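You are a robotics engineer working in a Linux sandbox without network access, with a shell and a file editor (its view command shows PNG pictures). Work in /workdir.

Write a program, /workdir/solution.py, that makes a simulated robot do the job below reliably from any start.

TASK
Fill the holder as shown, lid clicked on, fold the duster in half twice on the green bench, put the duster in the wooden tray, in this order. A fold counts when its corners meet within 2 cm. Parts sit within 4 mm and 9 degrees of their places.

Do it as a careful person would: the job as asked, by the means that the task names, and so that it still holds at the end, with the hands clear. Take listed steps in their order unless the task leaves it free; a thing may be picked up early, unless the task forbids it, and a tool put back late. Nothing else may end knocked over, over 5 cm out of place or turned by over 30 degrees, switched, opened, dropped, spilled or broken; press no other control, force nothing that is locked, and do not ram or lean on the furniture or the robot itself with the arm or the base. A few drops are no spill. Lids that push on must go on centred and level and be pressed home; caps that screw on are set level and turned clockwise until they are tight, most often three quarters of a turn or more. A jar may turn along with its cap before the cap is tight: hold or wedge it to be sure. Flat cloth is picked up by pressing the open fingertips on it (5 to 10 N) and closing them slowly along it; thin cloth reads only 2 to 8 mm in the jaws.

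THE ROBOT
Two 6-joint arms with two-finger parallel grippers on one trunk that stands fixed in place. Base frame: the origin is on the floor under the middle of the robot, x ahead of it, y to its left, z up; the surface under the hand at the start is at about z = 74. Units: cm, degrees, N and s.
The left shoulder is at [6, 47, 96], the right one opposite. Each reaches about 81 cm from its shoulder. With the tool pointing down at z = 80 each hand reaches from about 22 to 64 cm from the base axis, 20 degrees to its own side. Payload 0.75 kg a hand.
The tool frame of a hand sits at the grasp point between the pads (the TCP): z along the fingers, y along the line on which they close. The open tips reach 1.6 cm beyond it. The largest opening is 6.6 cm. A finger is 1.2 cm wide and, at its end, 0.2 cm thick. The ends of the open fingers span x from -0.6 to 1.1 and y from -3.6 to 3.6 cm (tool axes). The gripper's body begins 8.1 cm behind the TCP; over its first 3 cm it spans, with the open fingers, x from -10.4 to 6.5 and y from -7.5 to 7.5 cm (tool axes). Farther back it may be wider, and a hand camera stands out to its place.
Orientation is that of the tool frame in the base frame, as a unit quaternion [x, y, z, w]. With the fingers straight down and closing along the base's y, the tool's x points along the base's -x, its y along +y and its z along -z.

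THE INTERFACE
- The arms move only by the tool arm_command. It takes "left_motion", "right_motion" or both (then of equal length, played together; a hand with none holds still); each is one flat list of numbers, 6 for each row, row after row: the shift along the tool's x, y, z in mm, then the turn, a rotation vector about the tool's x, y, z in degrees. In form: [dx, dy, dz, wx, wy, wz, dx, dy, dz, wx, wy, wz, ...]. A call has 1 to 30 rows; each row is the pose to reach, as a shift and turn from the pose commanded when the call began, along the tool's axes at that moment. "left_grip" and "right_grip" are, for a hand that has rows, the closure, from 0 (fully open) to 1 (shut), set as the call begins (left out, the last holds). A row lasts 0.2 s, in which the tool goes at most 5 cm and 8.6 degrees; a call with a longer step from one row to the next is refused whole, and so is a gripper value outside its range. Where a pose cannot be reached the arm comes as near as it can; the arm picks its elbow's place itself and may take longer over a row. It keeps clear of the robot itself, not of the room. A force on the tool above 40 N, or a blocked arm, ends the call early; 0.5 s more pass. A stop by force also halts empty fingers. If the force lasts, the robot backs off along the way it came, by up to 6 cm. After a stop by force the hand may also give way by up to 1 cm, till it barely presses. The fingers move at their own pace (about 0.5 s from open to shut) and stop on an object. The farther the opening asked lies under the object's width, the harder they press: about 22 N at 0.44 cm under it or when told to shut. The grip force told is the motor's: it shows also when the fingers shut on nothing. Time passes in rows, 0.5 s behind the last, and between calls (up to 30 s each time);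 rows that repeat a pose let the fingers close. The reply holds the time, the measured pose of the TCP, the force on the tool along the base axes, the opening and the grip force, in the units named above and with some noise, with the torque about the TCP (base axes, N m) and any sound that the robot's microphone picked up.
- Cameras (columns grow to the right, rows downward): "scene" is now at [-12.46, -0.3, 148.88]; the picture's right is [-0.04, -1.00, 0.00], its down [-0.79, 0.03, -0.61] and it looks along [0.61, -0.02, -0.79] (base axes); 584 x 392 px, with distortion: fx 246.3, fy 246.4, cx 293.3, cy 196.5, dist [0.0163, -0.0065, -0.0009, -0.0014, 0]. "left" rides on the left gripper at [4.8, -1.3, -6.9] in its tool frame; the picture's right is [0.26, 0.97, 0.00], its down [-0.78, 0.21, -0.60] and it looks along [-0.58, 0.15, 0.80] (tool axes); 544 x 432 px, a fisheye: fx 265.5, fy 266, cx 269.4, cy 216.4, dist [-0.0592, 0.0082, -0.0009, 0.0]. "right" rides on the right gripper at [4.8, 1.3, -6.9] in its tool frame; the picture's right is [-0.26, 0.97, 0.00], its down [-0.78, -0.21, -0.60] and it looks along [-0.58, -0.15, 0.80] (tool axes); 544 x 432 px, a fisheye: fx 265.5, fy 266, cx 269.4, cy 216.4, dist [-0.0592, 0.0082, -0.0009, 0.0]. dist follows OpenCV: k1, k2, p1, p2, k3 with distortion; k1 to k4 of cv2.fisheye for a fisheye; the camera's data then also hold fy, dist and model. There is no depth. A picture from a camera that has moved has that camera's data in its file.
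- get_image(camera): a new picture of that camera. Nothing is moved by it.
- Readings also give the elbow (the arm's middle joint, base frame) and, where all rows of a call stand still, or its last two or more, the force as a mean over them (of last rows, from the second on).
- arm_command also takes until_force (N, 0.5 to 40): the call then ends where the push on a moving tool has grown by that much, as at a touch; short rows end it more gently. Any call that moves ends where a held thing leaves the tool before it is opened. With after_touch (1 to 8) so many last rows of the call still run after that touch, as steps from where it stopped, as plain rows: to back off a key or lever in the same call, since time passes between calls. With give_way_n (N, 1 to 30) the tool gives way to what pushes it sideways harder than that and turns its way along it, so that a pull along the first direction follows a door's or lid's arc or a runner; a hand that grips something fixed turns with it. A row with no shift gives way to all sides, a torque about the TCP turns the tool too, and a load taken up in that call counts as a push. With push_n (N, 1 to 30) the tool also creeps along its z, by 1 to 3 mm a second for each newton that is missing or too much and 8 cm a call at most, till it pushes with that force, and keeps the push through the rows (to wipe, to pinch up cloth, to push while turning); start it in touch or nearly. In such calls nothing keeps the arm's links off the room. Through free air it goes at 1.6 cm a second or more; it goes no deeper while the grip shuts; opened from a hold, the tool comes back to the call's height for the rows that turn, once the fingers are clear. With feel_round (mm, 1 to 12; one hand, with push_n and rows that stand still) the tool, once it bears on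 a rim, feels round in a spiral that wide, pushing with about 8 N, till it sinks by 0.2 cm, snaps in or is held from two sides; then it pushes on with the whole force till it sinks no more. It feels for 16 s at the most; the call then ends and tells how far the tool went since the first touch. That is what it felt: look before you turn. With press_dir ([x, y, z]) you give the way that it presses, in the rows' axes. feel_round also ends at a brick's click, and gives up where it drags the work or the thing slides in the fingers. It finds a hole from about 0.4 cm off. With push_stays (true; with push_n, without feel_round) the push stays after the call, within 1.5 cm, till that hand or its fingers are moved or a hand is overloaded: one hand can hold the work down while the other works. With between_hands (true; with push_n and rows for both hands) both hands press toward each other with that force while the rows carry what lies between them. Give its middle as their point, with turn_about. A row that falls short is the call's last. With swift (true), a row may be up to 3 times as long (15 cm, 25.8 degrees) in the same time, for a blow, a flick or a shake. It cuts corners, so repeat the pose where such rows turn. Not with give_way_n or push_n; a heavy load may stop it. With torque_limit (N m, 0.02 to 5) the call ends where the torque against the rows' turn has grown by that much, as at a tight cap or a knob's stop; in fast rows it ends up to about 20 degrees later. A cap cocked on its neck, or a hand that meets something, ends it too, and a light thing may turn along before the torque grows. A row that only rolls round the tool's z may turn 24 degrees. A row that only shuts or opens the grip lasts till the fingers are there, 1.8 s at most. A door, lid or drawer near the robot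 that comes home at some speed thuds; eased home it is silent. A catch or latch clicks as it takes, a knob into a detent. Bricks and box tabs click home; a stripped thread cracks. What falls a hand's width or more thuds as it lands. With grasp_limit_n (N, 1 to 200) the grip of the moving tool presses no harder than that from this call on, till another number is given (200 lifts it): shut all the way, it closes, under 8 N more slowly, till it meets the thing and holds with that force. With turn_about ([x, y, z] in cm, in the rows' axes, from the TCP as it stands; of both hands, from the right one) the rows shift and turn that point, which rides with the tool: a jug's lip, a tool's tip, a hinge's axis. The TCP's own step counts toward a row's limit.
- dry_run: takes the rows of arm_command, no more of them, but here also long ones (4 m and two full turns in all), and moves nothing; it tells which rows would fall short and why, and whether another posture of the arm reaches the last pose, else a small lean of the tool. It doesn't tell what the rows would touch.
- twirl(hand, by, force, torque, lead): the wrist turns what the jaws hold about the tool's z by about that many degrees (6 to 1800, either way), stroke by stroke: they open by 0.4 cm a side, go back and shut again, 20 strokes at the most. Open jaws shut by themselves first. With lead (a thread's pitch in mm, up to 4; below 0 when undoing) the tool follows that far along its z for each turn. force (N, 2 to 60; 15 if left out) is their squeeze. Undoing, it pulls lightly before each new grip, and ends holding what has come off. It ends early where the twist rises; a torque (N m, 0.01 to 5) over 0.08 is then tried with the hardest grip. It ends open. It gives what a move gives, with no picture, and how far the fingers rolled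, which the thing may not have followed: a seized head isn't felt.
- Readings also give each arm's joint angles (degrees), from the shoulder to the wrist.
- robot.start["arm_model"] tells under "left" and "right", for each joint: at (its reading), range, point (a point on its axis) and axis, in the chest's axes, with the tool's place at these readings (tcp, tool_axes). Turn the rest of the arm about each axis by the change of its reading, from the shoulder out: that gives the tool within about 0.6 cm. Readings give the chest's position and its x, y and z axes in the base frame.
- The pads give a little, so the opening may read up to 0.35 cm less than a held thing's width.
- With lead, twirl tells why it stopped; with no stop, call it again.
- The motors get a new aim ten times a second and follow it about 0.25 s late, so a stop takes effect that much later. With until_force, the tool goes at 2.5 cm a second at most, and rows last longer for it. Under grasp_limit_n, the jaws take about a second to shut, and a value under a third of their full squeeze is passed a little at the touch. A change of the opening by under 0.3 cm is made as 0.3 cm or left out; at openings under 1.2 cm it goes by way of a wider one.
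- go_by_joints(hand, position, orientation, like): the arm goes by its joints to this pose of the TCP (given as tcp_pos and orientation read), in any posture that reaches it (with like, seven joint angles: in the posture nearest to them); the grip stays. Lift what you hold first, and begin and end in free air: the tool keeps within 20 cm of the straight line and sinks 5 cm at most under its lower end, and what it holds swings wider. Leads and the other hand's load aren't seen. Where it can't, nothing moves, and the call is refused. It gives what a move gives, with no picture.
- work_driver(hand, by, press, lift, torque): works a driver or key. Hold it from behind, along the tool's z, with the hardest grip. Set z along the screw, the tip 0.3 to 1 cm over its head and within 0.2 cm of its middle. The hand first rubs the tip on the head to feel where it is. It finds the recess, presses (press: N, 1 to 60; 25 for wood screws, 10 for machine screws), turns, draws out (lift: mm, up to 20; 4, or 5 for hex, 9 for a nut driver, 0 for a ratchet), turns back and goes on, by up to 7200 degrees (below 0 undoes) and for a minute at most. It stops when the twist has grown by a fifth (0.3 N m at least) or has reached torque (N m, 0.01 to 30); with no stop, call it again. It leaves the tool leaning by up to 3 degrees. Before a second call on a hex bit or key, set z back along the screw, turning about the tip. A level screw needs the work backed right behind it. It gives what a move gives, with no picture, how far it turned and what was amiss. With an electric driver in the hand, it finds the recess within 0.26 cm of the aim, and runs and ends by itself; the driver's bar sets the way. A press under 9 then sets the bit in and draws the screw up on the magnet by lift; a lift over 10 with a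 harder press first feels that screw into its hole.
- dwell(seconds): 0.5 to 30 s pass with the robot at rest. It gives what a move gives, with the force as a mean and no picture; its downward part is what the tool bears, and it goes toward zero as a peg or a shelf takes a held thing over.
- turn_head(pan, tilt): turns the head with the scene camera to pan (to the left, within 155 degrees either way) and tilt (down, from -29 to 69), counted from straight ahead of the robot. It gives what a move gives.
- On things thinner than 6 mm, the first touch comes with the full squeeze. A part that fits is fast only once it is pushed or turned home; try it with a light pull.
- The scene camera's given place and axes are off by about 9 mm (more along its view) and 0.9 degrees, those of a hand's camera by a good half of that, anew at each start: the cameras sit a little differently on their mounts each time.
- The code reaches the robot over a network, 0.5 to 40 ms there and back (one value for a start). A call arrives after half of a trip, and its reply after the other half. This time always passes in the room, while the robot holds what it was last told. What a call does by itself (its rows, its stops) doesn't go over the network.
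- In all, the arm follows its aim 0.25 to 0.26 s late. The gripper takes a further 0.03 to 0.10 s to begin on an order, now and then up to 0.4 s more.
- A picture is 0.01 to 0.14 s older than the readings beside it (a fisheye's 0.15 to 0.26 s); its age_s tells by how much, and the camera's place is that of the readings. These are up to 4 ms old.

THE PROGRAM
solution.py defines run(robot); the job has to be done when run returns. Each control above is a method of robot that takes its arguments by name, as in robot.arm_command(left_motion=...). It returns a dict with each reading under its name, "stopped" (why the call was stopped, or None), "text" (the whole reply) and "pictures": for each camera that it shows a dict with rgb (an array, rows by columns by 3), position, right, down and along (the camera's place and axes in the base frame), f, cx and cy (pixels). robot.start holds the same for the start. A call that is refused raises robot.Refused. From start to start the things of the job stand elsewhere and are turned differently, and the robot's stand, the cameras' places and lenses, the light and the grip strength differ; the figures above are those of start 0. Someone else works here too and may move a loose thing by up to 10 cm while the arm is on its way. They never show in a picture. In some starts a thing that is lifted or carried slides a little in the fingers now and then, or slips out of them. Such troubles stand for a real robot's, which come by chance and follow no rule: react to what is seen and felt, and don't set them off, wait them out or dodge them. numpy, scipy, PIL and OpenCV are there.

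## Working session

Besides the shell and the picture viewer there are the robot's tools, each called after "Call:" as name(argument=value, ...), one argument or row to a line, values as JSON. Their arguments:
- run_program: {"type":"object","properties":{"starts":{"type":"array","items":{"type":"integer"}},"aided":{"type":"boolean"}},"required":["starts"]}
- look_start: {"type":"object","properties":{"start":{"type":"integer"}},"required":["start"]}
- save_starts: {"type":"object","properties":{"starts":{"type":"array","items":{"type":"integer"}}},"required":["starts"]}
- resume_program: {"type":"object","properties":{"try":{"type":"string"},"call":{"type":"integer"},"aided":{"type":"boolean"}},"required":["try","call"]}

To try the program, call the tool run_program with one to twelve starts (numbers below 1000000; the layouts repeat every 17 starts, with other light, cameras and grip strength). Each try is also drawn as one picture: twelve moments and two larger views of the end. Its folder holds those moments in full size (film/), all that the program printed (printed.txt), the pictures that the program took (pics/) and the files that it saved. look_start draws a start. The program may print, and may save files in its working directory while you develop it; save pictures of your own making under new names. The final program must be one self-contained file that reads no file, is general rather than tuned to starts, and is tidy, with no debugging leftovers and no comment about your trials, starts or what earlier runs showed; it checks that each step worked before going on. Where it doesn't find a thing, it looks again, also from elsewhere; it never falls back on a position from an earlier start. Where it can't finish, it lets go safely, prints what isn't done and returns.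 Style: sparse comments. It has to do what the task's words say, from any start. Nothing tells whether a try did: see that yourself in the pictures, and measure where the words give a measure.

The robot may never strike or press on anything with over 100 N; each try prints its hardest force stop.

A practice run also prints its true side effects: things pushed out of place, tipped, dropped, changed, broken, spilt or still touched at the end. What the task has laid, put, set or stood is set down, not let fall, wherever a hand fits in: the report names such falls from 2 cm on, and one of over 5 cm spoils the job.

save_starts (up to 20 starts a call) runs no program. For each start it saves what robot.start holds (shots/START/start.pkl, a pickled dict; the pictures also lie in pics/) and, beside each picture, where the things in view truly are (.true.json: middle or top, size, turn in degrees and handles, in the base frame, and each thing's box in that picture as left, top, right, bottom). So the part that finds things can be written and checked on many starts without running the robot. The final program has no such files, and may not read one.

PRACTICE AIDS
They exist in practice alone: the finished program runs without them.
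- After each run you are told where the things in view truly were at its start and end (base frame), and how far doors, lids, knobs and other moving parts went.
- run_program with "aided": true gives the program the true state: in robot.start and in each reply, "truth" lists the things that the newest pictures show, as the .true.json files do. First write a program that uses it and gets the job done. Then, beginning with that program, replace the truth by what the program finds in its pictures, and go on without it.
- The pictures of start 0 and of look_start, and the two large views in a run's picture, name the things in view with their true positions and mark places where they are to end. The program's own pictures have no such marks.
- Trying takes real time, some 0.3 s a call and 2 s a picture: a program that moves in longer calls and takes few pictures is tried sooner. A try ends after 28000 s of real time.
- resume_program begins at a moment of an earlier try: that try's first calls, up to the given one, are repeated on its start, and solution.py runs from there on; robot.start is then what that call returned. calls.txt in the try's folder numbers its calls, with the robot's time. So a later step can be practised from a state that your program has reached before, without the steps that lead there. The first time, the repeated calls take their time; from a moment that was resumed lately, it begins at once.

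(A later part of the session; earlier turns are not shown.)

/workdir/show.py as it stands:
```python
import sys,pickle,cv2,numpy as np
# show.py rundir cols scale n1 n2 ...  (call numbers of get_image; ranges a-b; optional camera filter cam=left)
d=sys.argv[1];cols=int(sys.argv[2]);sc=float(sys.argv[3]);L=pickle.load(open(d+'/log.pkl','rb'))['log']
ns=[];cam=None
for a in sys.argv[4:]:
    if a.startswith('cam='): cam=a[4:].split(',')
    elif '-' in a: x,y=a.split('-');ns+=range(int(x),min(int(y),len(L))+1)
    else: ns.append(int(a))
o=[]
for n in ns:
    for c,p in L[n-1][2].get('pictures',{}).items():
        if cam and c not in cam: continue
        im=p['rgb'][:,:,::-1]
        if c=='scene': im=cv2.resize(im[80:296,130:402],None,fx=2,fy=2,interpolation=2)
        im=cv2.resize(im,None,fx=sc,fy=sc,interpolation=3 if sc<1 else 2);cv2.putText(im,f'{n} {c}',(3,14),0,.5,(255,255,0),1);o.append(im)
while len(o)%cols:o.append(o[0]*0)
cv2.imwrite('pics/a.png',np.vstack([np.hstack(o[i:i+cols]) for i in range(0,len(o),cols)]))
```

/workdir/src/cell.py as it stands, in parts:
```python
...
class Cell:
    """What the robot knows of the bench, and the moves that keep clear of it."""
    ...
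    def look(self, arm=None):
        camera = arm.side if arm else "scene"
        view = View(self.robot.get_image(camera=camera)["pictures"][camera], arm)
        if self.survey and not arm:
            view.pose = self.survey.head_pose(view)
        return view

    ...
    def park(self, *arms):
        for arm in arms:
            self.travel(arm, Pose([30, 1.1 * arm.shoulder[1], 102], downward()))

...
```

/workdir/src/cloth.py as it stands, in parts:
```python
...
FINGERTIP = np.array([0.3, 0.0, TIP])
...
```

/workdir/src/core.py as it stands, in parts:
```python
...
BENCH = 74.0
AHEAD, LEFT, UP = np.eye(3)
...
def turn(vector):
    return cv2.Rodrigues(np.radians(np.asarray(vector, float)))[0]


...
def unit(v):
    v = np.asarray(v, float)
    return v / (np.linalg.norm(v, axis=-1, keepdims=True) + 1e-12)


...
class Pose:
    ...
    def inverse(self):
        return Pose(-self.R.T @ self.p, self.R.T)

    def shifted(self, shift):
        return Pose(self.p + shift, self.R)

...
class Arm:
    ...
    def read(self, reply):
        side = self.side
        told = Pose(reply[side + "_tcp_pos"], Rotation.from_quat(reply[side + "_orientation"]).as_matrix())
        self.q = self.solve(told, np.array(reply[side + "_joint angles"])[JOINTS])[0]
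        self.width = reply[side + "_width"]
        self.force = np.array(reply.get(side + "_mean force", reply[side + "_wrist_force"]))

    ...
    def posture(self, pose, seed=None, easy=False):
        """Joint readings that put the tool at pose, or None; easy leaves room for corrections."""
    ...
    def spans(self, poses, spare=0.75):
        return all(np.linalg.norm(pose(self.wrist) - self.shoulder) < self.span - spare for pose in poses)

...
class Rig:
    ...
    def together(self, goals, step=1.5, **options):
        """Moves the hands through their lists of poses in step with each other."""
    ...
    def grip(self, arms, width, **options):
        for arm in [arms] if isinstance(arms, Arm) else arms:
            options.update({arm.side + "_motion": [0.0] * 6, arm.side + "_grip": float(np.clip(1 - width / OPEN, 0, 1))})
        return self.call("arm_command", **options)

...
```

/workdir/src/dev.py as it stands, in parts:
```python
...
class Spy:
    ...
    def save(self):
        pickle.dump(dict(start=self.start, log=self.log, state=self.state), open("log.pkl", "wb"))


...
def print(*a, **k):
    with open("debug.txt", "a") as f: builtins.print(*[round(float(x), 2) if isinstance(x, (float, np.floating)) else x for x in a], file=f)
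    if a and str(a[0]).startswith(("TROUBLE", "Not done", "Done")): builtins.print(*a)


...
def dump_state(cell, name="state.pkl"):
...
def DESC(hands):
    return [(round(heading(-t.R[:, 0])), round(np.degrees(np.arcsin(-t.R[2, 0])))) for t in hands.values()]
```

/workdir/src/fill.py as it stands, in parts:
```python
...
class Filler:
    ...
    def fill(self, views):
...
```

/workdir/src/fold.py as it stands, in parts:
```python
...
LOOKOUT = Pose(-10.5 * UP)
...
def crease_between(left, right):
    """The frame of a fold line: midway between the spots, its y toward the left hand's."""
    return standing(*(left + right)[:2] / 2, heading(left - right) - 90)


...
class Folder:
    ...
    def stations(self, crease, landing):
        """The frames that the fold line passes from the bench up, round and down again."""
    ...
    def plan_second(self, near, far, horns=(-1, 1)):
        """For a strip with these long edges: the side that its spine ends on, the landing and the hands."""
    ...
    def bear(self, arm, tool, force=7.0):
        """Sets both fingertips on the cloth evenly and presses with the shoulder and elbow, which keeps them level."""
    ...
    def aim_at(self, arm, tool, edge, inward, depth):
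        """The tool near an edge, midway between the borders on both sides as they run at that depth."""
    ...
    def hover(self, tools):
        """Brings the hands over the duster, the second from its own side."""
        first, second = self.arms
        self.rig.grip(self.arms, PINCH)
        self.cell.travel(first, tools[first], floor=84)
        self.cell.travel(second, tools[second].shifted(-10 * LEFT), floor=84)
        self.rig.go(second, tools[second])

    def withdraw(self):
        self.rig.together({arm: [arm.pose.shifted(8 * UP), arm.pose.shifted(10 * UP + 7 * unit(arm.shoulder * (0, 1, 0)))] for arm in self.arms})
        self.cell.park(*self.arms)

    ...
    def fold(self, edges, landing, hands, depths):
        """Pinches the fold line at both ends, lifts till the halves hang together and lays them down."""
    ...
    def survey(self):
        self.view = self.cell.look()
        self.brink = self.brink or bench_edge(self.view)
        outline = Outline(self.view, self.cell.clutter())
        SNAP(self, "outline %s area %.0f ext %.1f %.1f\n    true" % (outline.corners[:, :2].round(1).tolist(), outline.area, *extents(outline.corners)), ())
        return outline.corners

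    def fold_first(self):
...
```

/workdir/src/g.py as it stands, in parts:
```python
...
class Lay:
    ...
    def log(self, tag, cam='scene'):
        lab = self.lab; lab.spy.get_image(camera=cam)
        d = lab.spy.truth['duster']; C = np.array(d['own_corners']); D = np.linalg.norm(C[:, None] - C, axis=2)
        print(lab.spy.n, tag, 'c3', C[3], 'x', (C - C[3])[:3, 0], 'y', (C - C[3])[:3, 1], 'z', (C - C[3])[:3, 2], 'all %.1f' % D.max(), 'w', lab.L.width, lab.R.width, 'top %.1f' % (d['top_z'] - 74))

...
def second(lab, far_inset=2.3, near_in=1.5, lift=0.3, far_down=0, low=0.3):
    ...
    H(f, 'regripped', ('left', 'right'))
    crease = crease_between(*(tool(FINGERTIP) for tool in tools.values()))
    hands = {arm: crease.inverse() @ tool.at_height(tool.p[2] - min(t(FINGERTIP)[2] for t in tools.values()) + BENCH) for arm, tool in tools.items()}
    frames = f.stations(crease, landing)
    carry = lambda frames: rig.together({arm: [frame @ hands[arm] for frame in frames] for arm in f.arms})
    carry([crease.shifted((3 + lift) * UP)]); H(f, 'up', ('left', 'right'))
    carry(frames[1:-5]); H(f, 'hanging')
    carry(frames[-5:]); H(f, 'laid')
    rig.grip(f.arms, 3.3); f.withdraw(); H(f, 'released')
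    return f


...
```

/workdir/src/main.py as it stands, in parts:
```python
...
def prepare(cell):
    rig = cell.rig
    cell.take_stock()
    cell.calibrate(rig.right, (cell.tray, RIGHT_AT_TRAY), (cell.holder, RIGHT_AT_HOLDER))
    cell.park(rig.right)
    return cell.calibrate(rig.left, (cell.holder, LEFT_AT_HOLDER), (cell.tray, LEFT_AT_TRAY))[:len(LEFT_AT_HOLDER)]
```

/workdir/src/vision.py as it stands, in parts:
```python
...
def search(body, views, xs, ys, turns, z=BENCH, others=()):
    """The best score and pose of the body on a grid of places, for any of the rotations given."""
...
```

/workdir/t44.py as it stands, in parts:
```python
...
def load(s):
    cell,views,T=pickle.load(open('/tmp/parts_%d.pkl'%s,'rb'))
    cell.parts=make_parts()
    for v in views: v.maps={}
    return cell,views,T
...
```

View /workdir/pics/a.png

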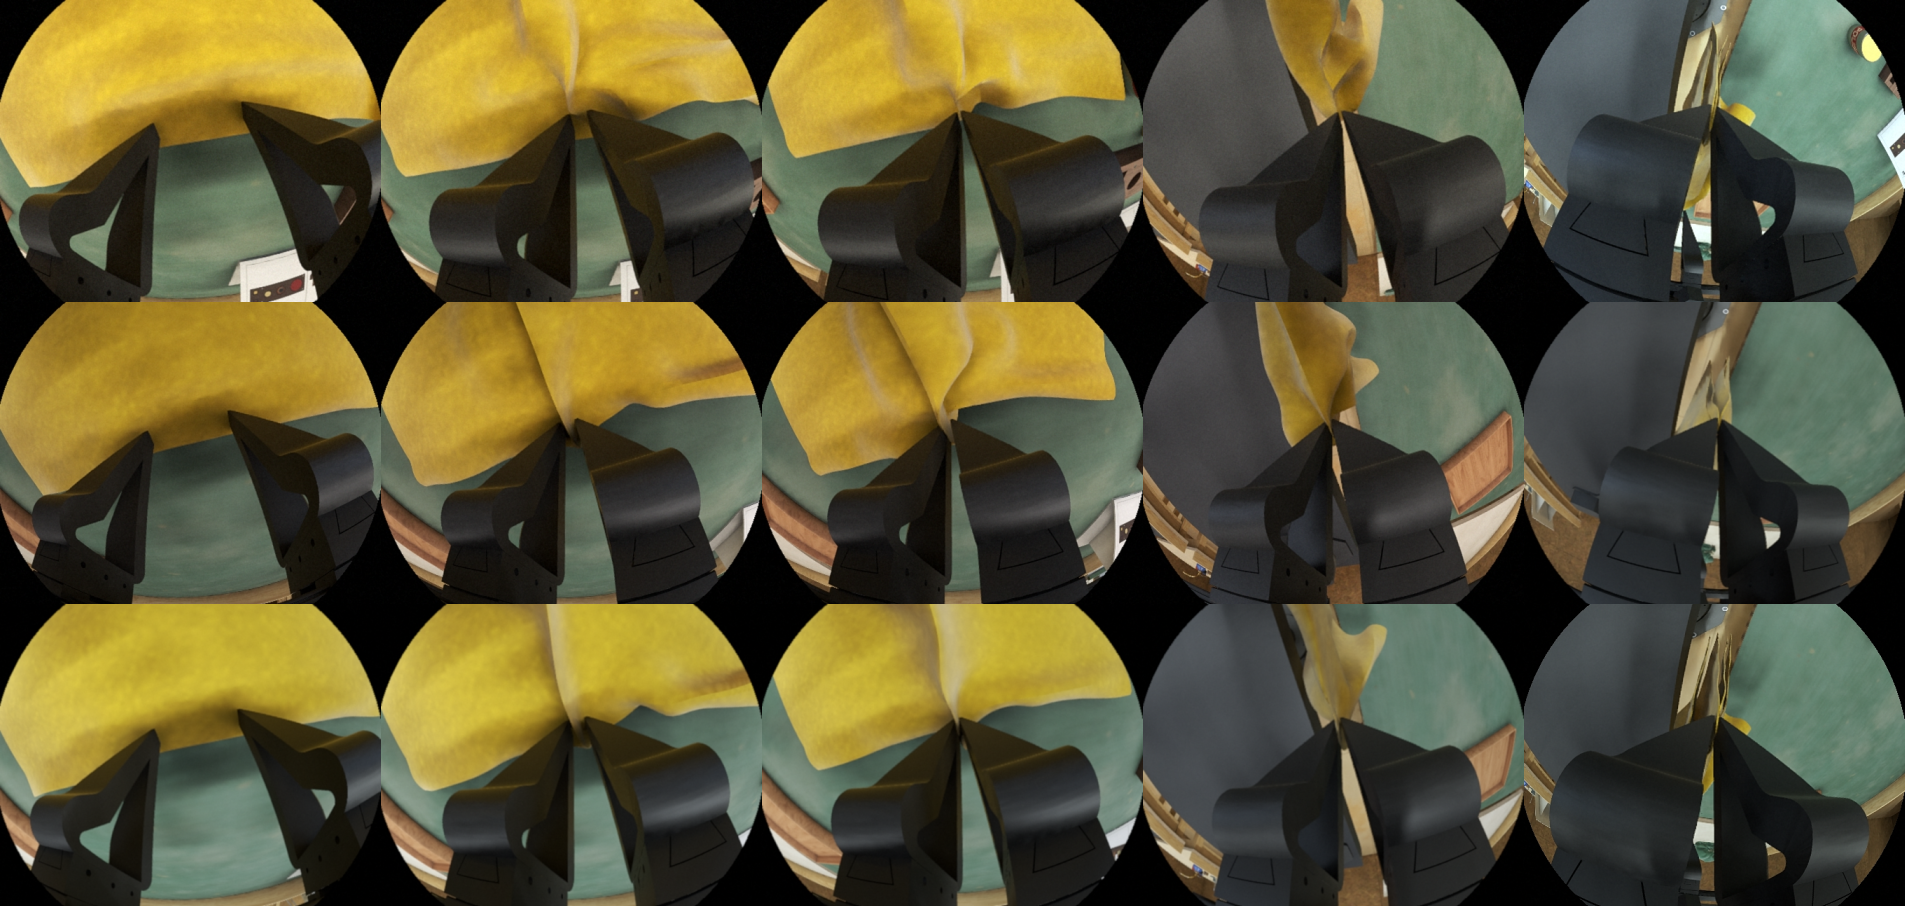

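```bash
cd /workdir && python - <<'E'
import glob,re,ast,numpy as np
np.set_printoptions(precision=1,suppress=True)
for d in sorted(glob.glob('runs/04[5-9]*')+glob.glob('runs/05[0-5]*')):
    try: T=open(d+'/debug.txt').read().split('\n')
    except: continue
    H=[l for l in T if ' hanging [[' in l]; tr=[l for l in T if l.strip().startswith('true')]
    out=[]
    for l in H[1:2]+tr[2:3]:
        C=np.array([c if len(c)==3 else c+[74.1] for c in ast.literal_eval(re.search(r'\[\[.*\]\]',l).group(0))]); Q=C-C[3]
        out.append('x%s y%s z%s'%(Q[:3,0],Q[:3,1],Q[:3,2]))
    if len(H)>1: print(d[5:],' | '.join(out))
E
ls runs | tail -40 | tr '\n' ' '
```

```text
049_start0 x[-7.  -7.3 -3.2] y[11.5 12.5 -6.4] z[0.7 4.6 0. ] | x[-6.4 -3.3 -3.5] y[12.5 14.1 -6.6] z[0.1 0.1 0.5]
049_start11 x[ 0.1 -2.8 -2.7] y[ 0.7 -0.9 -0.4] z[0.2 0.3 0.2] | x[ 1.8 -0.4 -0.2] y[ 2.1 -0.9 -0.3] z[0.  0.1 0. ]
049_start14 x[-0.1 -2.6 -2. ] y[ 0.5 -0.7 -0.4] z[-0.1  0.4  0. ] | x[ 1.5 -0.8 -0.8] y[ 1.9 -0.9 -0.3] z[0.  0.1 0. ]
049_start4 x[ -8.9 -11.1  -7.7] y[ 12.9   7.4 -10.1] z[2.7 2.4 0. ] | x[-2.3 -6.1 -8.9] y[ 15.    8.1 -10.3] z[0.1 0.1 0.1]
054_start12 x[ 0.5 -3.3 -1.9] y[ 0.5 -1.5 -1. ] z[0.3 1.1 0.1] | x[ 0.7 -1.3 -1.4] y[1.2 0.6 1.2] z[0.  0.1 0. ]
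055_start35 x[ 1.3 -2.6 -1.5] y[ 0.4 -2.  -0.9] z[-1.1 -0.7 -1.6] | x[-0.5 -2.3 -2.4] y[0.7 0.  0.9] z[-0.1  0.  -0.1]
055_start36 x[ 0.4 -3.7 -2.7] y[-0.5 -2.6 -0.9] z[-0.4 -0.3 -0.1] | x[-0.5 -0.2  0.4] y[  1.  -33.4 -34.1] z[0.  0.1 0. ]
055_start37 x[ 0.2 -3.9 -2.7] y[ 0.3 -0.9 -0.5] z[0.1 0.7 0.1] | x[ 0.6 -1.  -1.1] y[1.5 0.9 1.2] z[0.  0.2 0.1]
055_start38 x[-0.1 -2.8 -1.5] y[ 0.7 -0.5 -0.9] z[ 0.4  1.  -0.1] | x[ 0.8  0.5 -0.2] y[1.4 1.4 1.1] z[0.  0.3 0.1]
055_start42 x[ 0.9 -3.  -1.5] y[-0.4 -2.9 -0.6] z[-0.7 -0.6 -0.1] | x[-0.5 -1.4 -0.3] y[-0.2 -1.6  0.5] z[0.  0.2 0.1]
049_start11 049_start12 049_start14 049_start3 049_start4 049_start6 049_start9 050_start4 051_start14 052_start14 053_start14 054_start0 054_start12 054_start14 054_start3 054_start4 054_start9 055_start34 055_start35 055_start36 055_start37 055_start38 055_start39 055_start41 055_start42 055_start44 055_start47 056_start12 057_start12 058_start38 059_start38 060_start42 061_start42 062_start12 062_start14 062_start4 062_start7 062_start8 062_start9 063_start9 
```

```bash
cd /workdir && cat > src/t_b2.py <<'E'


class Lay2:
    def __init__(self, f, hands, landing):
        self.f, self.hands, self.landing = f, hands, landing
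        self.X = landing.p[0] + 13.15

    def pose(self, arm, x, z, tilt, gap):
        s = 1 if arm is self.f.left else -1
        for t in np.linspace(tilt, 0, 1 + int(abs(tilt) / 2.5)):
            p = Pose([x, self.landing.p[1] + s * gap / 2, BENCH + z], turn([0, t, 0])) @ self.hands[arm]
            if arm.spans([p]) and arm.posture(p) is not None: break
        self.got[arm] = t
        return p

    def to(self, pts, tag=None, cams=('scene',)):
        self.got = {}
        self.f.rig.together({arm: [self.pose(arm, p[0], p[1], p[2 + i], p[4]) for p in pts] for i, arm in enumerate(self.f.arms)})
        if tag: H(self.f, '%s %d/%d' % (tag, *self.got.values()), cams)

    def lay(self, tl, tr, gap, edge=True, early=1.0):
        f, X = self.f, self.X
        if edge and f.brink > 23:
            x0 = f.brink - 2.5
            self.to([(x0, 18, 0, 0, gap)] + [(x0 + (X - x0) * t, 10.15 - 6.15 * t ** 1.8, tl * min(1, 0.3 + t * 1.5), tr * min(1, 0.3 + t * 1.5), gap) for t in np.linspace(0, 1, 5)], 'edge')
        else:
            x0 = 23 if f.brink < 23 else f.brink + 1.5
            X = max(X, x0 + 17)
            self.to([(x0, 19, 45, 45, gap)] + [(x0 + (X - x0) * t, 16 - 12 * t ** 1.8, 45 + (tl - 45) * t, 45 + (tr - 45) * t, gap) for t in np.linspace(0, 1, 7)], 'ramp')

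    def lift(self, gap):
        self.to([(self.X - 2, 10, 0, 0, gap), (self.X - 8, 19, 0, 0, gap), (21.5, 19, 0, 0, gap)], 'hanging', ('left', 'right', 'scene'))


def run(robot):
    global INSET
    spy = Spy(robot); t0 = time.time()
    try:
        cell = Cell(spy)
        views = prepare(cell)
        cell.park(cell.rig.left)
        f = Folder(cell)
        f.fold_first(); dump_state(cell, 'f1.pkl')
        rig = f.rig; L, R = f.arms
        corners = f.survey()
        f.horn, landing, hands = f.plan_second(corners[:2], corners[2:]); f.heeled = L
        INSET = V_INSET
        print('plan', DESC(hands), f.brink)
        spots = [hands[arm](FINGERTIP) for arm in f.arms]
        f.hover({arm: hands[arm] @ LOOKOUT for arm in f.arms})
        inwards = [unit(spots[1] - spots[0]), unit(spots[0] - spots[1])]
        tools = {arm: f.aim_at(arm, hands[arm], *row) for arm, *row in zip(f.arms, [corners[:2], corners[2:]], inwards, (2.0, 6.5))}
        rig.together({arm: [tool @ Pose(-2.5 * UP)] for arm, tool in tools.items()})
        for arm in f.arms: f.bear(arm, tools[arm])
        cell.look(L); cell.look(R)
        rig.grip(f.arms, 0, grasp_limit_n=30)
        H(f, 'pinched', ('left', 'right'))
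        crease = crease_between(*(tool(FINGERTIP) for tool in tools.values()))
        hands = {arm: crease.inverse() @ tool for arm, tool in tools.items()}
        frames = f.stations(crease, landing)
        carry = lambda frames: rig.together({arm: [frame @ Pose(s * V_GAP / 2 * LEFT) @ hands[arm] for frame in frames] for arm, s in zip(f.arms, (1, -1))})
        carry([crease.shifted(3 * UP)]); cell.look(L); cell.look(R)
        carry(frames[1:-5]); H(f, 'hanging', ('left', 'right', 'scene'))
        y = Lay2(f, hands, landing)
        trial(y)
        rig.grip(f.arms, 3.3)
        y.to([(y.X + 1, 8, 0, 0, V_GAP)])
        f.withdraw(); H(f, 'released')
        dump_state(cell, 'f2.pkl')
    except Trouble as e:
        print("TROUBLE", e)
    finally:
        print('time', time.time() - t0)
        spy.save()
E
cat > src/v1.py <<'E'


V_INSET, V_GAP = 2.3, -0.5
def trial(y):
    y.lay(30, 10, V_GAP); y.lift(-1.5)
    y.lay(30, 10, -1.5); y.lift(-1.5)
    y.lay(30, 10, -1.5, False)
E
cat > mv.sh <<'E'
cd /workdir/src; cat core.py vision.py survey.py cell.py fill.py cloth.py fold.py main.py dev.py g.py t_b2.py $1.py > ../solution.py; cd ..; python -c "import solution"
E
cat > s2.sh <<'E'
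for d in /workdir/runs/$1_*; do echo "== ${d##*/} $(grep '^plan \[(' $d/debug.txt | cut -c6-) $(grep band $d/debug.txt | cut -c7-)"; grep -E "TROUBLE|SETBACK| c3 " $d/debug.txt | grep -v "${X:-xxx}" | sed 's/ c3 [^x]*x/ x/; s/-0\.0/0/g; s/0\.0 /0 /g' | cut -c1-130; done
E
sh mv.sh v1
```

```text
(no output)
```

Call:
run_program(
  starts=[3,4,7,8,9,12,14,2],
  aided=true,
)

```text
start 3: the program ran to its end; ended at 251 s after 118 calls; force stops 0; side effects: none; picture: runs/064_start3/film.png
truly, at the start (base frame, cm): polish tin middle [36.4, 29.0, 76.1], turned -5.0 degrees; lemon oil bottle middle [26.7, 48.6, 78.7], turned 24.0 degrees; round wax brush middle [24.7, 40.5, 79.6], turned -137.0 degrees; pale filler stick middle [30.2, 33.5, 77.1], turned -83.0 degrees; dark filler stick middle [39.6, 57.8, 77.1], turned -53.0 degrees; red lid middle [27.3, 26.4, 74.6], turned 106.0 degrees; duster middle [39.9, 1.3, 74.0], its own corners [[20.8, 17.4, 74.1], [24.1, -16.8, 74.1], [58.1, -14.1, 74.1], [54.8, 20.0, 74.1]], 100% lying open; green bench top [60.0, 2.0, 74.0], turned -90.0 degrees; wooden tray middle [47.4, -35.8, 75.5], turned -75.0 degrees
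truly, at the end (base frame, cm): polish tin middle [36.4, 29.0, 76.1], turned -5.0 degrees; lemon oil bottle middle [26.7, 48.6, 78.7], turned 24.0 degrees; round wax brush middle [24.7, 40.5, 79.6], turned -137.0 degrees; pale filler stick middle [30.2, 33.5, 77.1], turned -83.0 degrees; dark filler stick middle [39.6, 57.8, 77.1], turned -53.0 degrees; red lid middle [27.3, 26.4, 74.6], turned 106.0 degrees; duster middle [35.8, -5.5, 74.5], its own corners [[29.0, 3.8, 74.1], [28.6, 3.6, 74.2], [27.3, 2.2, 74.2], [27.6, 2.1, 74.1]], 27% lying open; green bench top [60.0, 2.0, 74.0], turned -90.0 degrees; wooden tray top [47.4, -35.8, 74.5], turned -75.0 degrees; wooden tray middle [47.4, -35.8, 75.5], turned -75.0 degrees
state f1.pkl 63
state f2.pkl 118

start 4: the program ran to its end; ended at 241 s after 120 calls; force stops 0; side effects: none; picture: runs/064_start4/film.png
truly, at the start (base frame, cm): polish tin middle [45.1, 20.2, 76.1], turned 174.0 degrees; lemon oil bottle middle [28.2, 36.7, 78.7], turned 114.0 degrees; round wax brush middle [55.0, 48.4, 79.6], turned 48.0 degrees; pale filler stick middle [42.3, 38.7, 77.1], turned -110.0 degrees; dark filler stick middle [47.3, 27.7, 77.1], turned 65.0 degrees; red lid middle [36.2, 23.6, 74.6], turned 104.0 degrees; duster middle [43.7, -6.0, 74.0], its own corners [[26.7, 12.4, 74.1], [25.7, -22.0, 74.1], [59.9, -23.5, 74.1], [60.7, 10.7, 74.1]], 100% lying open; green bench top [65.0, -3.0, 74.0], turned -90.0 degrees; wooden tray top [55.1, -39.1, 74.5], turned -94.0 degrees
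truly, at the end (base frame, cm): polish tin middle [45.1, 20.2, 76.1], turned 174.0 degrees; lemon oil bottle middle [28.2, 36.7, 78.7], turned 114.0 degrees; round wax brush middle [55.0, 48.4, 79.6], turned 48.0 degrees; pale filler stick middle [42.3, 38.7, 77.1], turned -110.0 degrees; dark filler stick middle [47.3, 27.7, 77.1], turned 65.0 degrees; red lid middle [36.2, 23.6, 74.6], turned 104.0 degrees; duster middle [38.2, -6.0, 74.5], its own corners [[30.6, 3.0, 74.1], [30.7, 1.9, 74.5], [30.2, 2.2, 74.3], [30.4, 2.1, 74.2]], 27% lying open; green bench top [65.0, -3.0, 74.0], turned -90.0 degrees; wooden tray top [55.1, -39.1, 74.5], turned -94.0 degrees; wooden tray middle [55.1, -39.1, 75.5], turned -94.0 degrees
state f1.pkl 66
state f2.pkl 120

start 7: the program ran to its end; ended at 256 s after 119 calls; force stops 0; side effects: none; picture: runs/064_start7/film.png
truly, at the start (base frame, cm): polish tin middle [41.7, 12.3, 76.1], turned 31.0 degrees; lemon oil bottle middle [36.5, 31.3, 78.7], turned -80.0 degrees; round wax brush middle [49.4, 38.6, 79.6], turned 31.0 degrees; pale filler stick middle [48.8, 17.7, 77.1], turned -63.0 degrees; dark filler stick middle [40.7, 42.2, 77.1], turned 78.0 degrees; red lid middle [29.4, 21.4, 74.6], turned -35.0 degrees; duster middle [45.6, -12.7, 74.0], its own corners [[30.1, 7.0, 74.1], [26.4, -27.2, 74.1], [60.3, -31.5, 74.1], [64.0, 2.6, 74.1]], 100% lying open; green bench top [65.0, -13.0, 74.0], turned -90.0 degrees; wooden tray top [41.0, -50.3, 74.5], turned -83.0 degrees; leaflet middle [76.7, 17.8, 87.3], turned -96.0 degrees
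truly, at the end (base frame, cm): polish tin middle [41.7, 12.3, 76.1], turned 31.0 degrees; lemon oil bottle middle [36.5, 31.3, 78.7], turned -80.0 degrees; round wax brush middle [49.4, 38.6, 79.6], turned 31.0 degrees; pale filler stick middle [48.8, 17.7, 77.1], turned -63.0 degrees; dark filler stick middle [40.7, 42.2, 77.1], turned 78.0 degrees; red lid middle [29.4, 21.4, 74.6], turned -35.0 degrees; duster middle [28.8, -7.0, 75.1], its own corners [[26.1, 3.1, 74.1], [24.9, 2.7, 74.4], [24.6, 2.3, 74.3], [25.4, 1.8, 74.2]], 20% lying open; green bench top [65.0, -13.0, 74.0], turned -90.0 degrees; wooden tray top [41.0, -50.3, 74.5], turned -83.0 degrees; wooden tray middle [41.0, -50.3, 75.5], turned -83.0 degrees
state f1.pkl 65
state f2.pkl 119

start 8: the program ran to its end; ended at 240 s after 118 calls; force stops 0; side effects: none; picture: runs/064_start8/film.png
truly, at the start (base frame, cm): polish tin middle [40.7, 20.7, 76.1], turned -104.0 degrees; lemon oil bottle middle [41.3, 39.5, 78.7], turned -97.0 degrees; round wax brush middle [49.6, 29.5, 79.6], turned 103.0 degrees; pale filler stick middle [37.8, 32.3, 77.1], turned 117.0 degrees; dark filler stick middle [56.9, 46.0, 77.1], turned -82.0 degrees; red lid middle [29.5, 40.2, 74.6], turned 76.0 degrees; duster middle [47.6, -4.9, 74.0], its own corners [[30.5, 13.4, 74.1], [29.7, -20.9, 74.1], [63.8, -22.4, 74.1], [64.6, 11.8, 74.1]], 100% lying open; green bench top [65.0, -3.0, 74.0], turned -90.0 degrees; wooden tray top [55.9, -43.3, 74.5], turned -63.0 degrees
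truly, at the end (base frame, cm): polish tin middle [40.7, 20.7, 76.1], turned -104.0 degrees; lemon oil bottle middle [41.3, 39.5, 78.7], turned -97.0 degrees; round wax brush middle [49.6, 29.5, 79.6], turned 103.0 degrees; pale filler stick middle [37.8, 32.3, 77.1], turned 117.0 degrees; dark filler stick middle [56.9, 46.0, 77.1], turned -82.0 degrees; red lid middle [29.5, 40.2, 74.6], turned 76.0 degrees; duster middle [37.8, -5.6, 74.5], its own corners [[31.9, 5.1, 74.1], [31.4, 3.4, 74.4], [30.5, 2.6, 74.3], [30.7, 3.1, 74.2]], 28% lying open; green bench top [65.0, -3.0, 74.0], turned -90.0 degrees; wooden tray top [55.9, -43.3, 74.5], turned -63.0 degrees; wooden tray middle [55.9, -43.3, 75.5], turned -63.0 degrees
state f1.pkl 68
state f2.pkl 118

start 9: the program ran to its end; ended at 241 s after 120 calls; force stops 0; side effects: none; picture: runs/064_start9/film.png
truly, at the start (base frame, cm): polish tin middle [40.1, 29.4, 76.1], turned 36.0 degrees; lemon oil bottle middle [41.5, 17.8, 78.7], turned 180.0 degrees; round wax brush middle [41.0, 39.8, 79.6], turned -85.0 degrees; pale filler stick middle [32.5, 30.5, 77.1], turned -55.0 degrees; dark filler stick middle [47.7, 43.1, 77.1], turned 42.0 degrees; red lid middle [41.7, 47.8, 74.6], turned 80.0 degrees; duster middle [44.3, -3.4, 74.0], its own corners [[25.5, 13.2, 74.1], [28.0, -21.1, 74.1], [62.2, -19.3, 74.1], [59.7, 15.0, 74.1]], 100% lying open; green bench top [65.0, -3.0, 74.0], turned -90.0 degrees; wooden tray top [55.9, -44.2, 74.5], turned -75.0 degrees
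truly, at the end (base frame, cm): polish tin middle [40.1, 29.4, 76.1], turned 36.0 degrees; lemon oil bottle middle [41.5, 17.8, 78.7], turned 180.0 degrees; round wax brush middle [41.0, 39.8, 79.6], turned -85.0 degrees; pale filler stick middle [32.5, 30.5, 77.1], turned -55.0 degrees; dark filler stick middle [47.7, 43.1, 77.1], turned 42.0 degrees; red lid middle [41.7, 47.8, 74.6], turned 80.0 degrees; duster middle [37.1, -5.7, 75.0], its own corners [[29.7, 0.2, 74.1], [27.8, 1.8, 74.1], [28.5, 3.4, 74.1], [29.7, 0.6, 74.1]], 27% lying open; green bench top [65.0, -3.0, 74.0], turned -90.0 degrees; wooden tray top [55.9, -44.2, 74.5], turned -75.0 degrees; wooden tray middle [55.9, -44.2, 75.5], turned -75.0 degrees
state f1.pkl 67
state f2.pkl 120

start 12: the program ran to its end; ended at 249 s after 119 calls; force stops 0; side effects: none; picture: runs/064_start12/film.png
truly, at the start (base frame, cm): polish tin middle [27.4, 36.7, 76.1], turned -134.0 degrees; lemon oil bottle middle [26.7, 26.8, 78.7], turned 75.0 degrees; round wax brush middle [38.6, 44.1, 79.6], turned 120.0 degrees; pale filler stick middle [32.4, 51.0, 77.1], turned -79.0 degrees; dark filler stick middle [37.2, 35.7, 77.1], turned 15.0 degrees; red lid middle [31.7, 19.6, 74.6], turned 16.0 degrees; duster middle [40.2, -0.9, 74.0], its own corners [[23.2, 17.5, 74.1], [22.2, -16.9, 74.1], [56.4, -18.5, 74.1], [57.2, 15.8, 74.1]], 100% lying open; green bench top [60.0, -3.0, 74.0], turned -90.0 degrees; wooden tray top [51.3, -44.4, 74.5], turned -96.0 degrees
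truly, at the end (base frame, cm): polish tin middle [27.4, 36.7, 76.1], turned -134.0 degrees; lemon oil bottle middle [26.7, 26.8, 78.7], turned 75.0 degrees; round wax brush middle [38.6, 44.1, 79.6], turned 120.0 degrees; pale filler stick middle [32.4, 51.0, 77.1], turned -79.0 degrees; dark filler stick middle [37.2, 35.7, 77.1], turned 15.0 degrees; red lid middle [31.7, 19.6, 74.6], turned 16.0 degrees; duster middle [36.1, -4.9, 74.5], its own corners [[29.3, 4.4, 74.1], [28.5, 3.5, 74.4], [27.7, 3.1, 74.2], [28.4, 3.1, 74.1]], 27% lying open; green bench top [60.0, -3.0, 74.0], turned -90.0 degrees; wooden tray top [51.3, -44.4, 74.5], turned -96.0 degrees; wooden tray middle [51.3, -44.4, 75.5], turned -96.0 degrees
state f1.pkl 65
state f2.pkl 119

start 14: the program ran to its end; ended at 246 s after 117 calls; force stops 0; side effects: none; picture: runs/064_start14/film.png
truly, at the start (base frame, cm): polish tin middle [42.9, 17.9, 76.1], turned -173.0 degrees; lemon oil bottle middle [39.8, 43.7, 78.7], turned 147.0 degrees; round wax brush middle [44.9, 34.7, 79.6], turned -68.0 degrees; pale filler stick middle [45.1, 24.0, 77.1], turned -115.0 degrees; dark filler stick middle [28.2, 32.2, 77.1], turned -125.0 degrees; red lid middle [37.4, 34.0, 74.6], turned -174.0 degrees; duster middle [47.0, -3.1, 74.0], its own corners [[29.7, 14.9, 74.1], [29.4, -19.5, 74.1], [63.5, -20.3, 74.1], [63.8, 14.0, 74.1]], 100% lying open; green bench top [65.0, -3.0, 74.0], turned -90.0 degrees; wooden tray top [44.2, -36.3, 74.5], turned -78.0 degrees
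truly, at the end (base frame, cm): polish tin middle [42.9, 17.9, 76.1], turned -173.0 degrees; lemon oil bottle middle [39.8, 43.7, 78.7], turned 147.0 degrees; round wax brush middle [44.9, 34.7, 79.6], turned -68.0 degrees; pale filler stick middle [45.1, 24.0, 77.1], turned -115.0 degrees; dark filler stick middle [28.2, 32.2, 77.1], turned -125.0 degrees; red lid middle [37.4, 34.0, 74.6], turned -174.0 degrees; duster middle [36.4, -5.1, 74.7], its own corners [[28.8, 3.6, 74.1], [29.8, 3.2, 74.4], [27.5, 2.8, 74.3], [28.5, 2.7, 74.2]], 26% lying open; green bench top [65.0, -3.0, 74.0], turned -90.0 degrees; wooden tray top [44.2, -36.3, 74.5], turned -78.0 degrees; wooden tray middle [44.2, -36.3, 75.5], turned -78.0 degrees
state f1.pkl 66
state f2.pkl 117

start 2: the program ran to its end; ended at 298 s after 148 calls; force stops 0; side effects: none; picture: runs/064_start2/film.png
truly, at the start (base frame, cm): polish tin middle [53.2, 21.0, 76.1], turned 99.0 degrees; lemon oil bottle middle [38.3, 22.6, 78.7], turned 89.0 degrees; round wax brush middle [40.6, 45.1, 79.6], turned -74.0 degrees; pale filler stick middle [47.9, 21.5, 77.1], turned 169.0 degrees; dark filler stick middle [48.9, 38.5, 77.1], turned 12.0 degrees; red lid middle [37.9, 31.0, 74.6], turned 60.0 degrees; duster middle [56.7, -9.5, 74.0], its own corners [[38.9, 8.1, 74.1], [39.5, -26.3, 74.1], [73.6, -26.3, 74.1], [73.1, 8.0, 74.1]], 100% lying open; green bench top [70.0, -8.0, 74.0], turned -90.0 degrees; wooden tray top [47.2, -46.2, 74.5], turned -80.0 degrees
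truly, at the end (base frame, cm): polish tin middle [53.2, 21.0, 76.1], turned 99.0 degrees; lemon oil bottle middle [38.3, 22.6, 78.7], turned 89.0 degrees; round wax brush middle [40.6, 45.1, 79.6], turned -74.0 degrees; pale filler stick middle [47.9, 21.5, 77.1], turned 169.0 degrees; dark filler stick middle [48.9, 38.5, 77.1], turned 12.0 degrees; red lid middle [37.9, 31.0, 74.6], turned 60.0 degrees; duster middle [43.3, -5.6, 74.8], its own corners [[36.8, 3.5, 74.1], [36.2, 3.2, 74.4], [35.5, 3.4, 74.2], [35.6, 2.2, 74.1]], 26% lying open; green bench top [70.0, -8.0, 74.0], turned -90.0 degrees; wooden tray top [47.2, -46.2, 74.5], turned -80.0 degrees; wooden tray middle [47.2, -46.2, 75.5], turned -80.0 degrees
state f1.pkl 87
state f2.pkl 148
```

```bash
cd /workdir; sh s2.sh 064
```

```text
== 064_start12 [(-4, 15), (-4, 0)] 21.75  [0.45 0.  ] [1.   1.35]
87 pinched x -0.5 -0.5 -0.3 y 0.7 -29.9 -30.3 all 31.0 w 0.24 0.16
95 hanging x 0.1 -1.9 -1.6 y 1.0 -0.2 -0.7 z 0.4 0.9 -0.1 all 2.5 w 0.24 0.16
98 ramp 22/10 x 1.3 0.2 -0.7 y 1.9 1.2 0.7 all 2.3
102 hanging 0/0 x 1.5 -1.3 -0.8 y 0.8 -0.1 -0.6 z 0.4 1.1 -0.2 all 3.0 w 0.24 0.16
105 ramp 20/10 x 0.6 0.1 -0.8 y 1.3 0.6 0.1 all 1.9
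109 hanging 0/0 x 0.8 -1.1 -0.9 y 0.9 0.1 -0.6 z 0.3 1.0 -0.1 all 2.3 w 0.22 0.16
112 ramp 20/10 x 0.9 0.3 -0.7 y 1.4 0.4 0.1 all 2.1
118 released x 0.9 0.1 -0.7 y 1.3 0.4 0 all 2.1
== 064_start14 [(-1, 15), (-1, 0)] 24.0  [0.33 0.14] [1.23 1.51]
87 pinched x -0.4 -0.4 -0.3 y 0.4 -29.5 -30.2 all 30.6 w 0.23 0.21
95 hanging x 0.6 -0.6 -0.9 y 0.5 0 -0.5 z 0 2.6 -0.1 all 2.9 w 0.23 0.19
97 edge 22/10 x 0.1 2.4 -0.2 y 1.0 1.1 0.8 all 2.6
101 hanging 0/0 x 0.1 -3.3 -1.7 y 0.9 -0.3 -0.3 z 0 1.7 -0.1 all 4.0 w 0.23 0.19
103 edge 22/10 x 0 1.8 -0.4 y 1.1 0.4 0.4 all 2.2
107 hanging 0/0 x -0.1 -3.0 -1.6 y 0.7 -0.4 -0.2 z 0 1.4 0 all 3.4 w 0.23 0.19
110 ramp 20/10 x 0.4 1.4 -1.0 y 1.0 0.5 0.1 all 2.4
116 released x 0.3 1.3 -1.0 y 0.9 0.5 0.1 all 2.3
== 064_start2 [(0, 25), (0, 10)] 29.0  [0.2  0.06] [1.11 1.43]
117 pinched x 0 0 0.1 y 0.5 -30.1 -30.2 all 30.7 w 0.2 0.2
125 hanging x -0.2 -4.3 -2.0 y 0.9 -0.9 -0.3 z 0.8 1.4 0 all 4.6 w 0.21 0.2
127 edge 22/10 x 1.1 0.7 -0.2 y 1.3 0.5 1.2 all 1.7
131 hanging 0/0 x 1.1 0.7 -0.1 y 1.3 0.6 1.2 all 1.7 w 0.21 0.2
134 edge 22/10 x 1.1 0.7 -0.2 y 1.3 0.9 1.3 all 1.7
138 hanging 0/0 x 1.2 0.7 -0.1 y 1.2 0.9 1.3 all 1.7 w 0.21 0.2
141 ramp 15/7 x 1.2 0.8 -0.1 y 1.2 0.9 1.2 all 1.7
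147 released x 1.2 0.6 -0.1 y 1.3 1.0 1.2 all 1.8
== 064_start3 [(-2, 15), (-2, 0)] 21.75  [0.3  0.07] [0.7  1.03]
86 pinched x -0.5 -0.6 -0.2 y 0.7 -29.9 -30.3 all 31.0 w 0.32 0.52
94 hanging x 0 -1.0 -1.0 y 1.0 -0.5 -1.1 z 0.4 0.6 -0.1 all 2.4 w 0.32 0.16
97 ramp 22/10 x 1.1 0.9 -0.4 y 1.7 1.3 0.2 all 2.1
101 hanging 0/0 x 1.0 -1.5 -1.2 y 1.2 0.5 -0.6 z 0.5 1.2 0 all 2.9 w 0.28 0.16
104 ramp 22/10 x 1.2 1.0 -0.5 y 1.6 1.4 0.3 all 2.1
108 hanging 0/0 x 0.9 -1.0 -0.8 y 1.3 0.6 -0.7 z 0.6 1.2 -0.1 all 2.7 w 0.28 0.16
111 ramp 22/10 x 1.4 1.3 -0.3 y 1.7 1.4 0.1 all 2.3
117 released x 1.4 1.0 -0.3 y 1.7 1.5 0.1 all 2.3
== 064_start4 [(-4, 15), (-4, 0)] 24.0  [ 0.36 -0.01] [1.28 1.47]
89 pinched x -0.4 -1.2 -1.2 y 0.8 -29.6 -30.1 all 30.9 w 0.24 0.24
97 hanging x -0.1 -1.4 -1.3 y 0.7 -1.2 -0.7 z 0.1 0.4 -0.2 all 2.3 w 0.27 0.22
99 edge 22/10 x 0.2 0.2 -0.2 y 1.1 0.5 0.9 all 1.1
103 hanging 0/0 x 0.3 0.3 -0.1 y 1.1 0.5 0.9 all 1.1 w 0.27 0.22
106 edge 20/10 x 0.1 0.2 -0.3 y 0.9 -0.1 0.2 all 1.1
110 hanging 0/0 x 0.1 0.2 -0.3 y 0.9 -0.1 0.2 all 1.1 w 0.27 0.22
113 ramp 20/10 x 0.2 0.2 -0.2 y 0.9 -0.1 0.2 all 1.1
119 released x 0.2 0.3 -0.2 y 0.9 -0.2 0.1 all 1.2
== 064_start7 [(5, 15), (5, 0)] 24.25  [0.13 0.22] [0.95 1.3 ]
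88 pinched x -0.3 1.3 1.8 y 0.8 -29.6 -30.2 all 31.1 w 0.2 0.2
96 hanging x -0.1 -1.0 -1.2 y 0.6 1.4 0.2 z 0.1 2.4 0.6 all 3.0 w 0.2 0.2
98 edge 22/10 x 0.3 1.1 0.4 y 1.2 1.8 0.9 all 2.1
102 hanging 0/0 x 0.4 1.2 0.5 y 1.2 1.7 0.8 all 2.1 w 0.2 0.2
105 edge 20/10 x 0.3 0.5 0 y 1.4 1.3 0.7 all 1.4
109 hanging 0/0 x 0 -1.2 -1.0 y 1.0 0.6 0.2 z 0.2 0.5 0.1 all 1.4 w 0.2 0.2
112 ramp 17/10 x 0.8 -0.9 -1.0 y 1.3 0.6 0.1 all 2.2
118 released x 0.7 -0.5 -0.8 y 1.3 0.9 0.5 all 1.7
== 064_start8 [(-4, 15), (-4, 0)] 24.25  [0.38 0.03] [1.16 1.43]
87 pinched x 0 -0.7 -0.6 y 0.9 -30 -30.5 all 31.4 w 0.69 0.17
95 hanging x 0 -1.6 -1.4 y 0.7 -0.4 -1.0 z 0.4 0.8 -0.1 all 2.3 w 0.23 0.17
97 edge 22/10 x 0.8 0.5 -0.2 y 1.9 0.2 -0.4 all 2.5
101 hanging 0/0 x 0.8 0.4 -0.2 y 1.9 0.3 -0.4 all 2.5 w 0.23 0.17
104 edge 20/10 x 1.0 0.9 -0.2 y 2.0 0.2 -0.6 all 2.9
108 hanging 0/0 x 0.9 0.8 -0.2 y 2.0 0.3 -0.5 all 2.7 w 0.23 0.17
111 ramp 20/10 x 1.1 0.8 -0.3 y 2.0 0.3 -0.5 all 2.9
117 released x 1.2 0.7 -0.2 y 2.0 0.3 -0.5 all 2.9
== 064_start9 [(-2, 15), (-2, 0)] 24.0  [0.33 0.  ] [1.16 1.4 ]
89 pinched x 0.1 0.1 0.2 y 0.7 -29.8 -30.4 all 31.1 w 0.18 0.77
97 hanging x 1.4 -3.1 -3.3 y -1.6 -1.5 0.7 z -0.3 -0.6 -0.2 all 5.2 w 0.18 0.2
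99 edge 22/10 x -0.1 -1.2 -0.6 y -0.9 0.9 2.7 all 3.6
103 hanging 0/0 x -0.1 -1.2 -0.5 y -1.0 0.8 2.7 all 3.7 w 0.18 0.2
106 edge 20/10 x -0.1 -0.9 -0.3 y -0.5 0.6 2.1 all 2.6
110 hanging 0/0 x 0 -0.9 -0.2 y -0.5 0.7 2.2 all 2.7 w 0.18 0.2
113 ramp 20/10 x -0.1 -1.7 -1.2 y -0.4 1.2 2.8 all 3.4
119 released x 0 -1.9 -1.2 y -0.4 1.2 2.8 all 3.4
```

```bash
cd /workdir && tail -22 runs/064_start4/debug.txt | cut -c1-170; tail -16 runs/064_start7/debug.txt | cut -c1-170; python show.py runs/064_start9 4 0.8 87-104; python - <<'E'
import pickle
L=pickle.load(open('/workdir/runs/064_start4/log.pkl','rb'))['log']
for i in range(96,106):
    n,k,r=L[i]; print(i+1,n,r.get('left_tcp_pos'),r.get('right_tcp_pos'),r.get('stopped'))
E
```

```text
    true [[28.8,12.7,74.2],[28.4,-21.6,74.2],[28.6,-22.4],[29.6,12.0]] top 75.5 w 3.32 3.29 pairs 1.1 all 35.1
plan [(-4, 15), (-4, 0)] 24.0
  left ends [ 29.45 -22.58  32.    12.7 ] 35.36 rim [28.25 -4.76]
  band [ 0.36 -0.01] [1.28 1.47]
  right ends [ 40.76  11.87  38.29 -22.17] 34.13 rim [45.22 -5.56]
   bear 1 [-0.09 -0.11  0.47] tilt -0.04 F [-1.5   0.07  8.94]
   bear 0 [-0.07 -0.07  0.18] tilt -0.09 F [0.62 1.   8.43]
89 pinched c3 29.2 10.0 74.1 x -0.4 -1.2 -1.2 y 0.8 -29.6 -30.1 all 30.9 w 0.24 0.24
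97 hanging c3 21.5 2.6 76.6 x -0.1 -1.4 -1.3 y 0.7 -1.2 -0.7 z 0.1 0.4 -0.2 all 2.3 w 0.27 0.22
99 edge 22/10 c3 27.8 1.4 74.2 x 0.2 0.2 -0.2 y 1.1 0.5 0.9 all 1.1
   #100 {'left hand out of reach, approached as far as the arm can': 'row 1 (row 1: the arm would meet the other arm; short by 0.5 cm and 1.0 degrees)'} 
103 hanging 0/0 c3 27.8 1.4 74.2 x 0.3 0.3 -0.1 y 1.1 0.5 0.9 all 1.1 w 0.27 0.22
   #105 {'left hand out of reach, approached as far as the arm can': 'row 16 (row 16: the arm would meet the other arm; short by 0.5 cm and 0.0 degrees)'} 
106 edge 20/10 c3 28.6 2.0 74.2 x 0.1 0.2 -0.3 y 0.9 -0.1 0.2 all 1.1
   #107 {'left hand out of reach, approached as far as the arm can': 'row 1 (row 1: the arm would meet the other arm; short by 1.2 cm and 3.0 degrees)'} 
110 hanging 0/0 c3 28.6 2.0 74.2 x 0.1 0.2 -0.3 y 0.9 -0.1 0.2 all 1.1 w 0.27 0.22
   #111 {'left hand out of reach, approached as far as the arm can': 'row 4 (row 4: the arm would meet the other arm; short by 0.8 cm and 1.0 degrees)'} 
   #112 {'right hand out of reach, approached as far as the arm can': 'row 5 (row 5: the arm would meet the other arm; short by 1.1 cm and 2.0 degrees)'} 
113 ramp 20/10 c3 30.3 2.1 74.2 x 0.2 0.2 -0.2 y 0.9 -0.1 0.2 all 1.1
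   #115 {'left hand out of reach, approached as far as the arm can': 'row 1 (row 1: the arm would meet the other arm; short by 1.5 cm and 5.0 degrees)'} 
119 released c3 30.4 2.1 74.2 x 0.2 0.3 -0.2 y 0.9 -0.2 0.1 all 1.2
time 354.75
  left ends [ 32.43 -22.47  29.53  12.33] 34.93 rim [28.33 -5.29]
  band [0.13 0.22] [0.95 1.3 ]
  right ends [ 39.13  12.31  42.02 -22.38] 34.81 rim [45.5  -4.62]
   bear 1 [0.08 0.05 0.  ] tilt -0.01 F [-0.45 -0.71  9.11]
   bear 0 [-0.16 -0.06  0.08] tilt -0.17 F [-0.94 -0.29  4.37]
88 pinched c3 28.0 9.5 74.1 x -0.3 1.3 1.8 y 0.8 -29.6 -30.2 all 31.1 w 0.2 0.2
96 hanging c3 22.0 2.5 77.0 x -0.1 -1.0 -1.2 y 0.6 1.4 0.2 z 0.1 2.4 0.6 all 3.0 w 0.2 0.2
98 edge 22/10 c3 28.0 2.0 74.2 x 0.3 1.1 0.4 y 1.2 1.8 0.9 all 2.1
   #99 {'left hand out of reach, approached as far as the arm can': 'row 5 (row 5: the arm would meet the other arm; short by 0.5 cm and 2.0 degrees)'} 
102 hanging 0/0 c3 30.9 2.7 74.2 x 0.4 1.2 0.5 y 1.2 1.7 0.8 all 2.1 w 0.2 0.2
105 edge 20/10 c3 28.9 2.2 74.2 x 0.3 0.5 0.0 y 1.4 1.3 0.7 all 1.4
109 hanging 0/0 c3 21.0 2.1 77.6 x 0.0 -1.2 -1.0 y 1.0 0.6 0.2 z 0.2 0.5 0.1 all 1.4 w 0.2 0.2
   #110 {'left hand out of reach, approached as far as the arm can': 'row 12 (row 12: the arm would meet the other arm; short by 0.4 cm and 0.0 degrees)'} 
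112 ramp 17/10 c3 25.3 1.8 74.1 x 0.8 -0.9 -1.0 y 1.3 0.6 0.1 all 2.2
118 released c3 25.4 1.8 74.2 x 0.7 -0.5 -0.8 y 1.3 0.9 0.5 all 1.7
time 350.83
97 get_image None None None
98 arm_command [42.18, 1.11, 79.41] [42.03, -12.28, 79.53] None
99 get_image None None None
100 arm_command [41.49, 1.0, 79.9] [41.55, -12.05, 80.52] None
101 get_image None None None
102 get_image None None None
103 get_image None None None
104 arm_command [25.81, 1.6, 85.73] [25.62, -11.7, 85.75] None
105 arm_command [42.38, 0.97, 80.11] [41.88, -11.67, 80.2] None
106 get_image None None None
```

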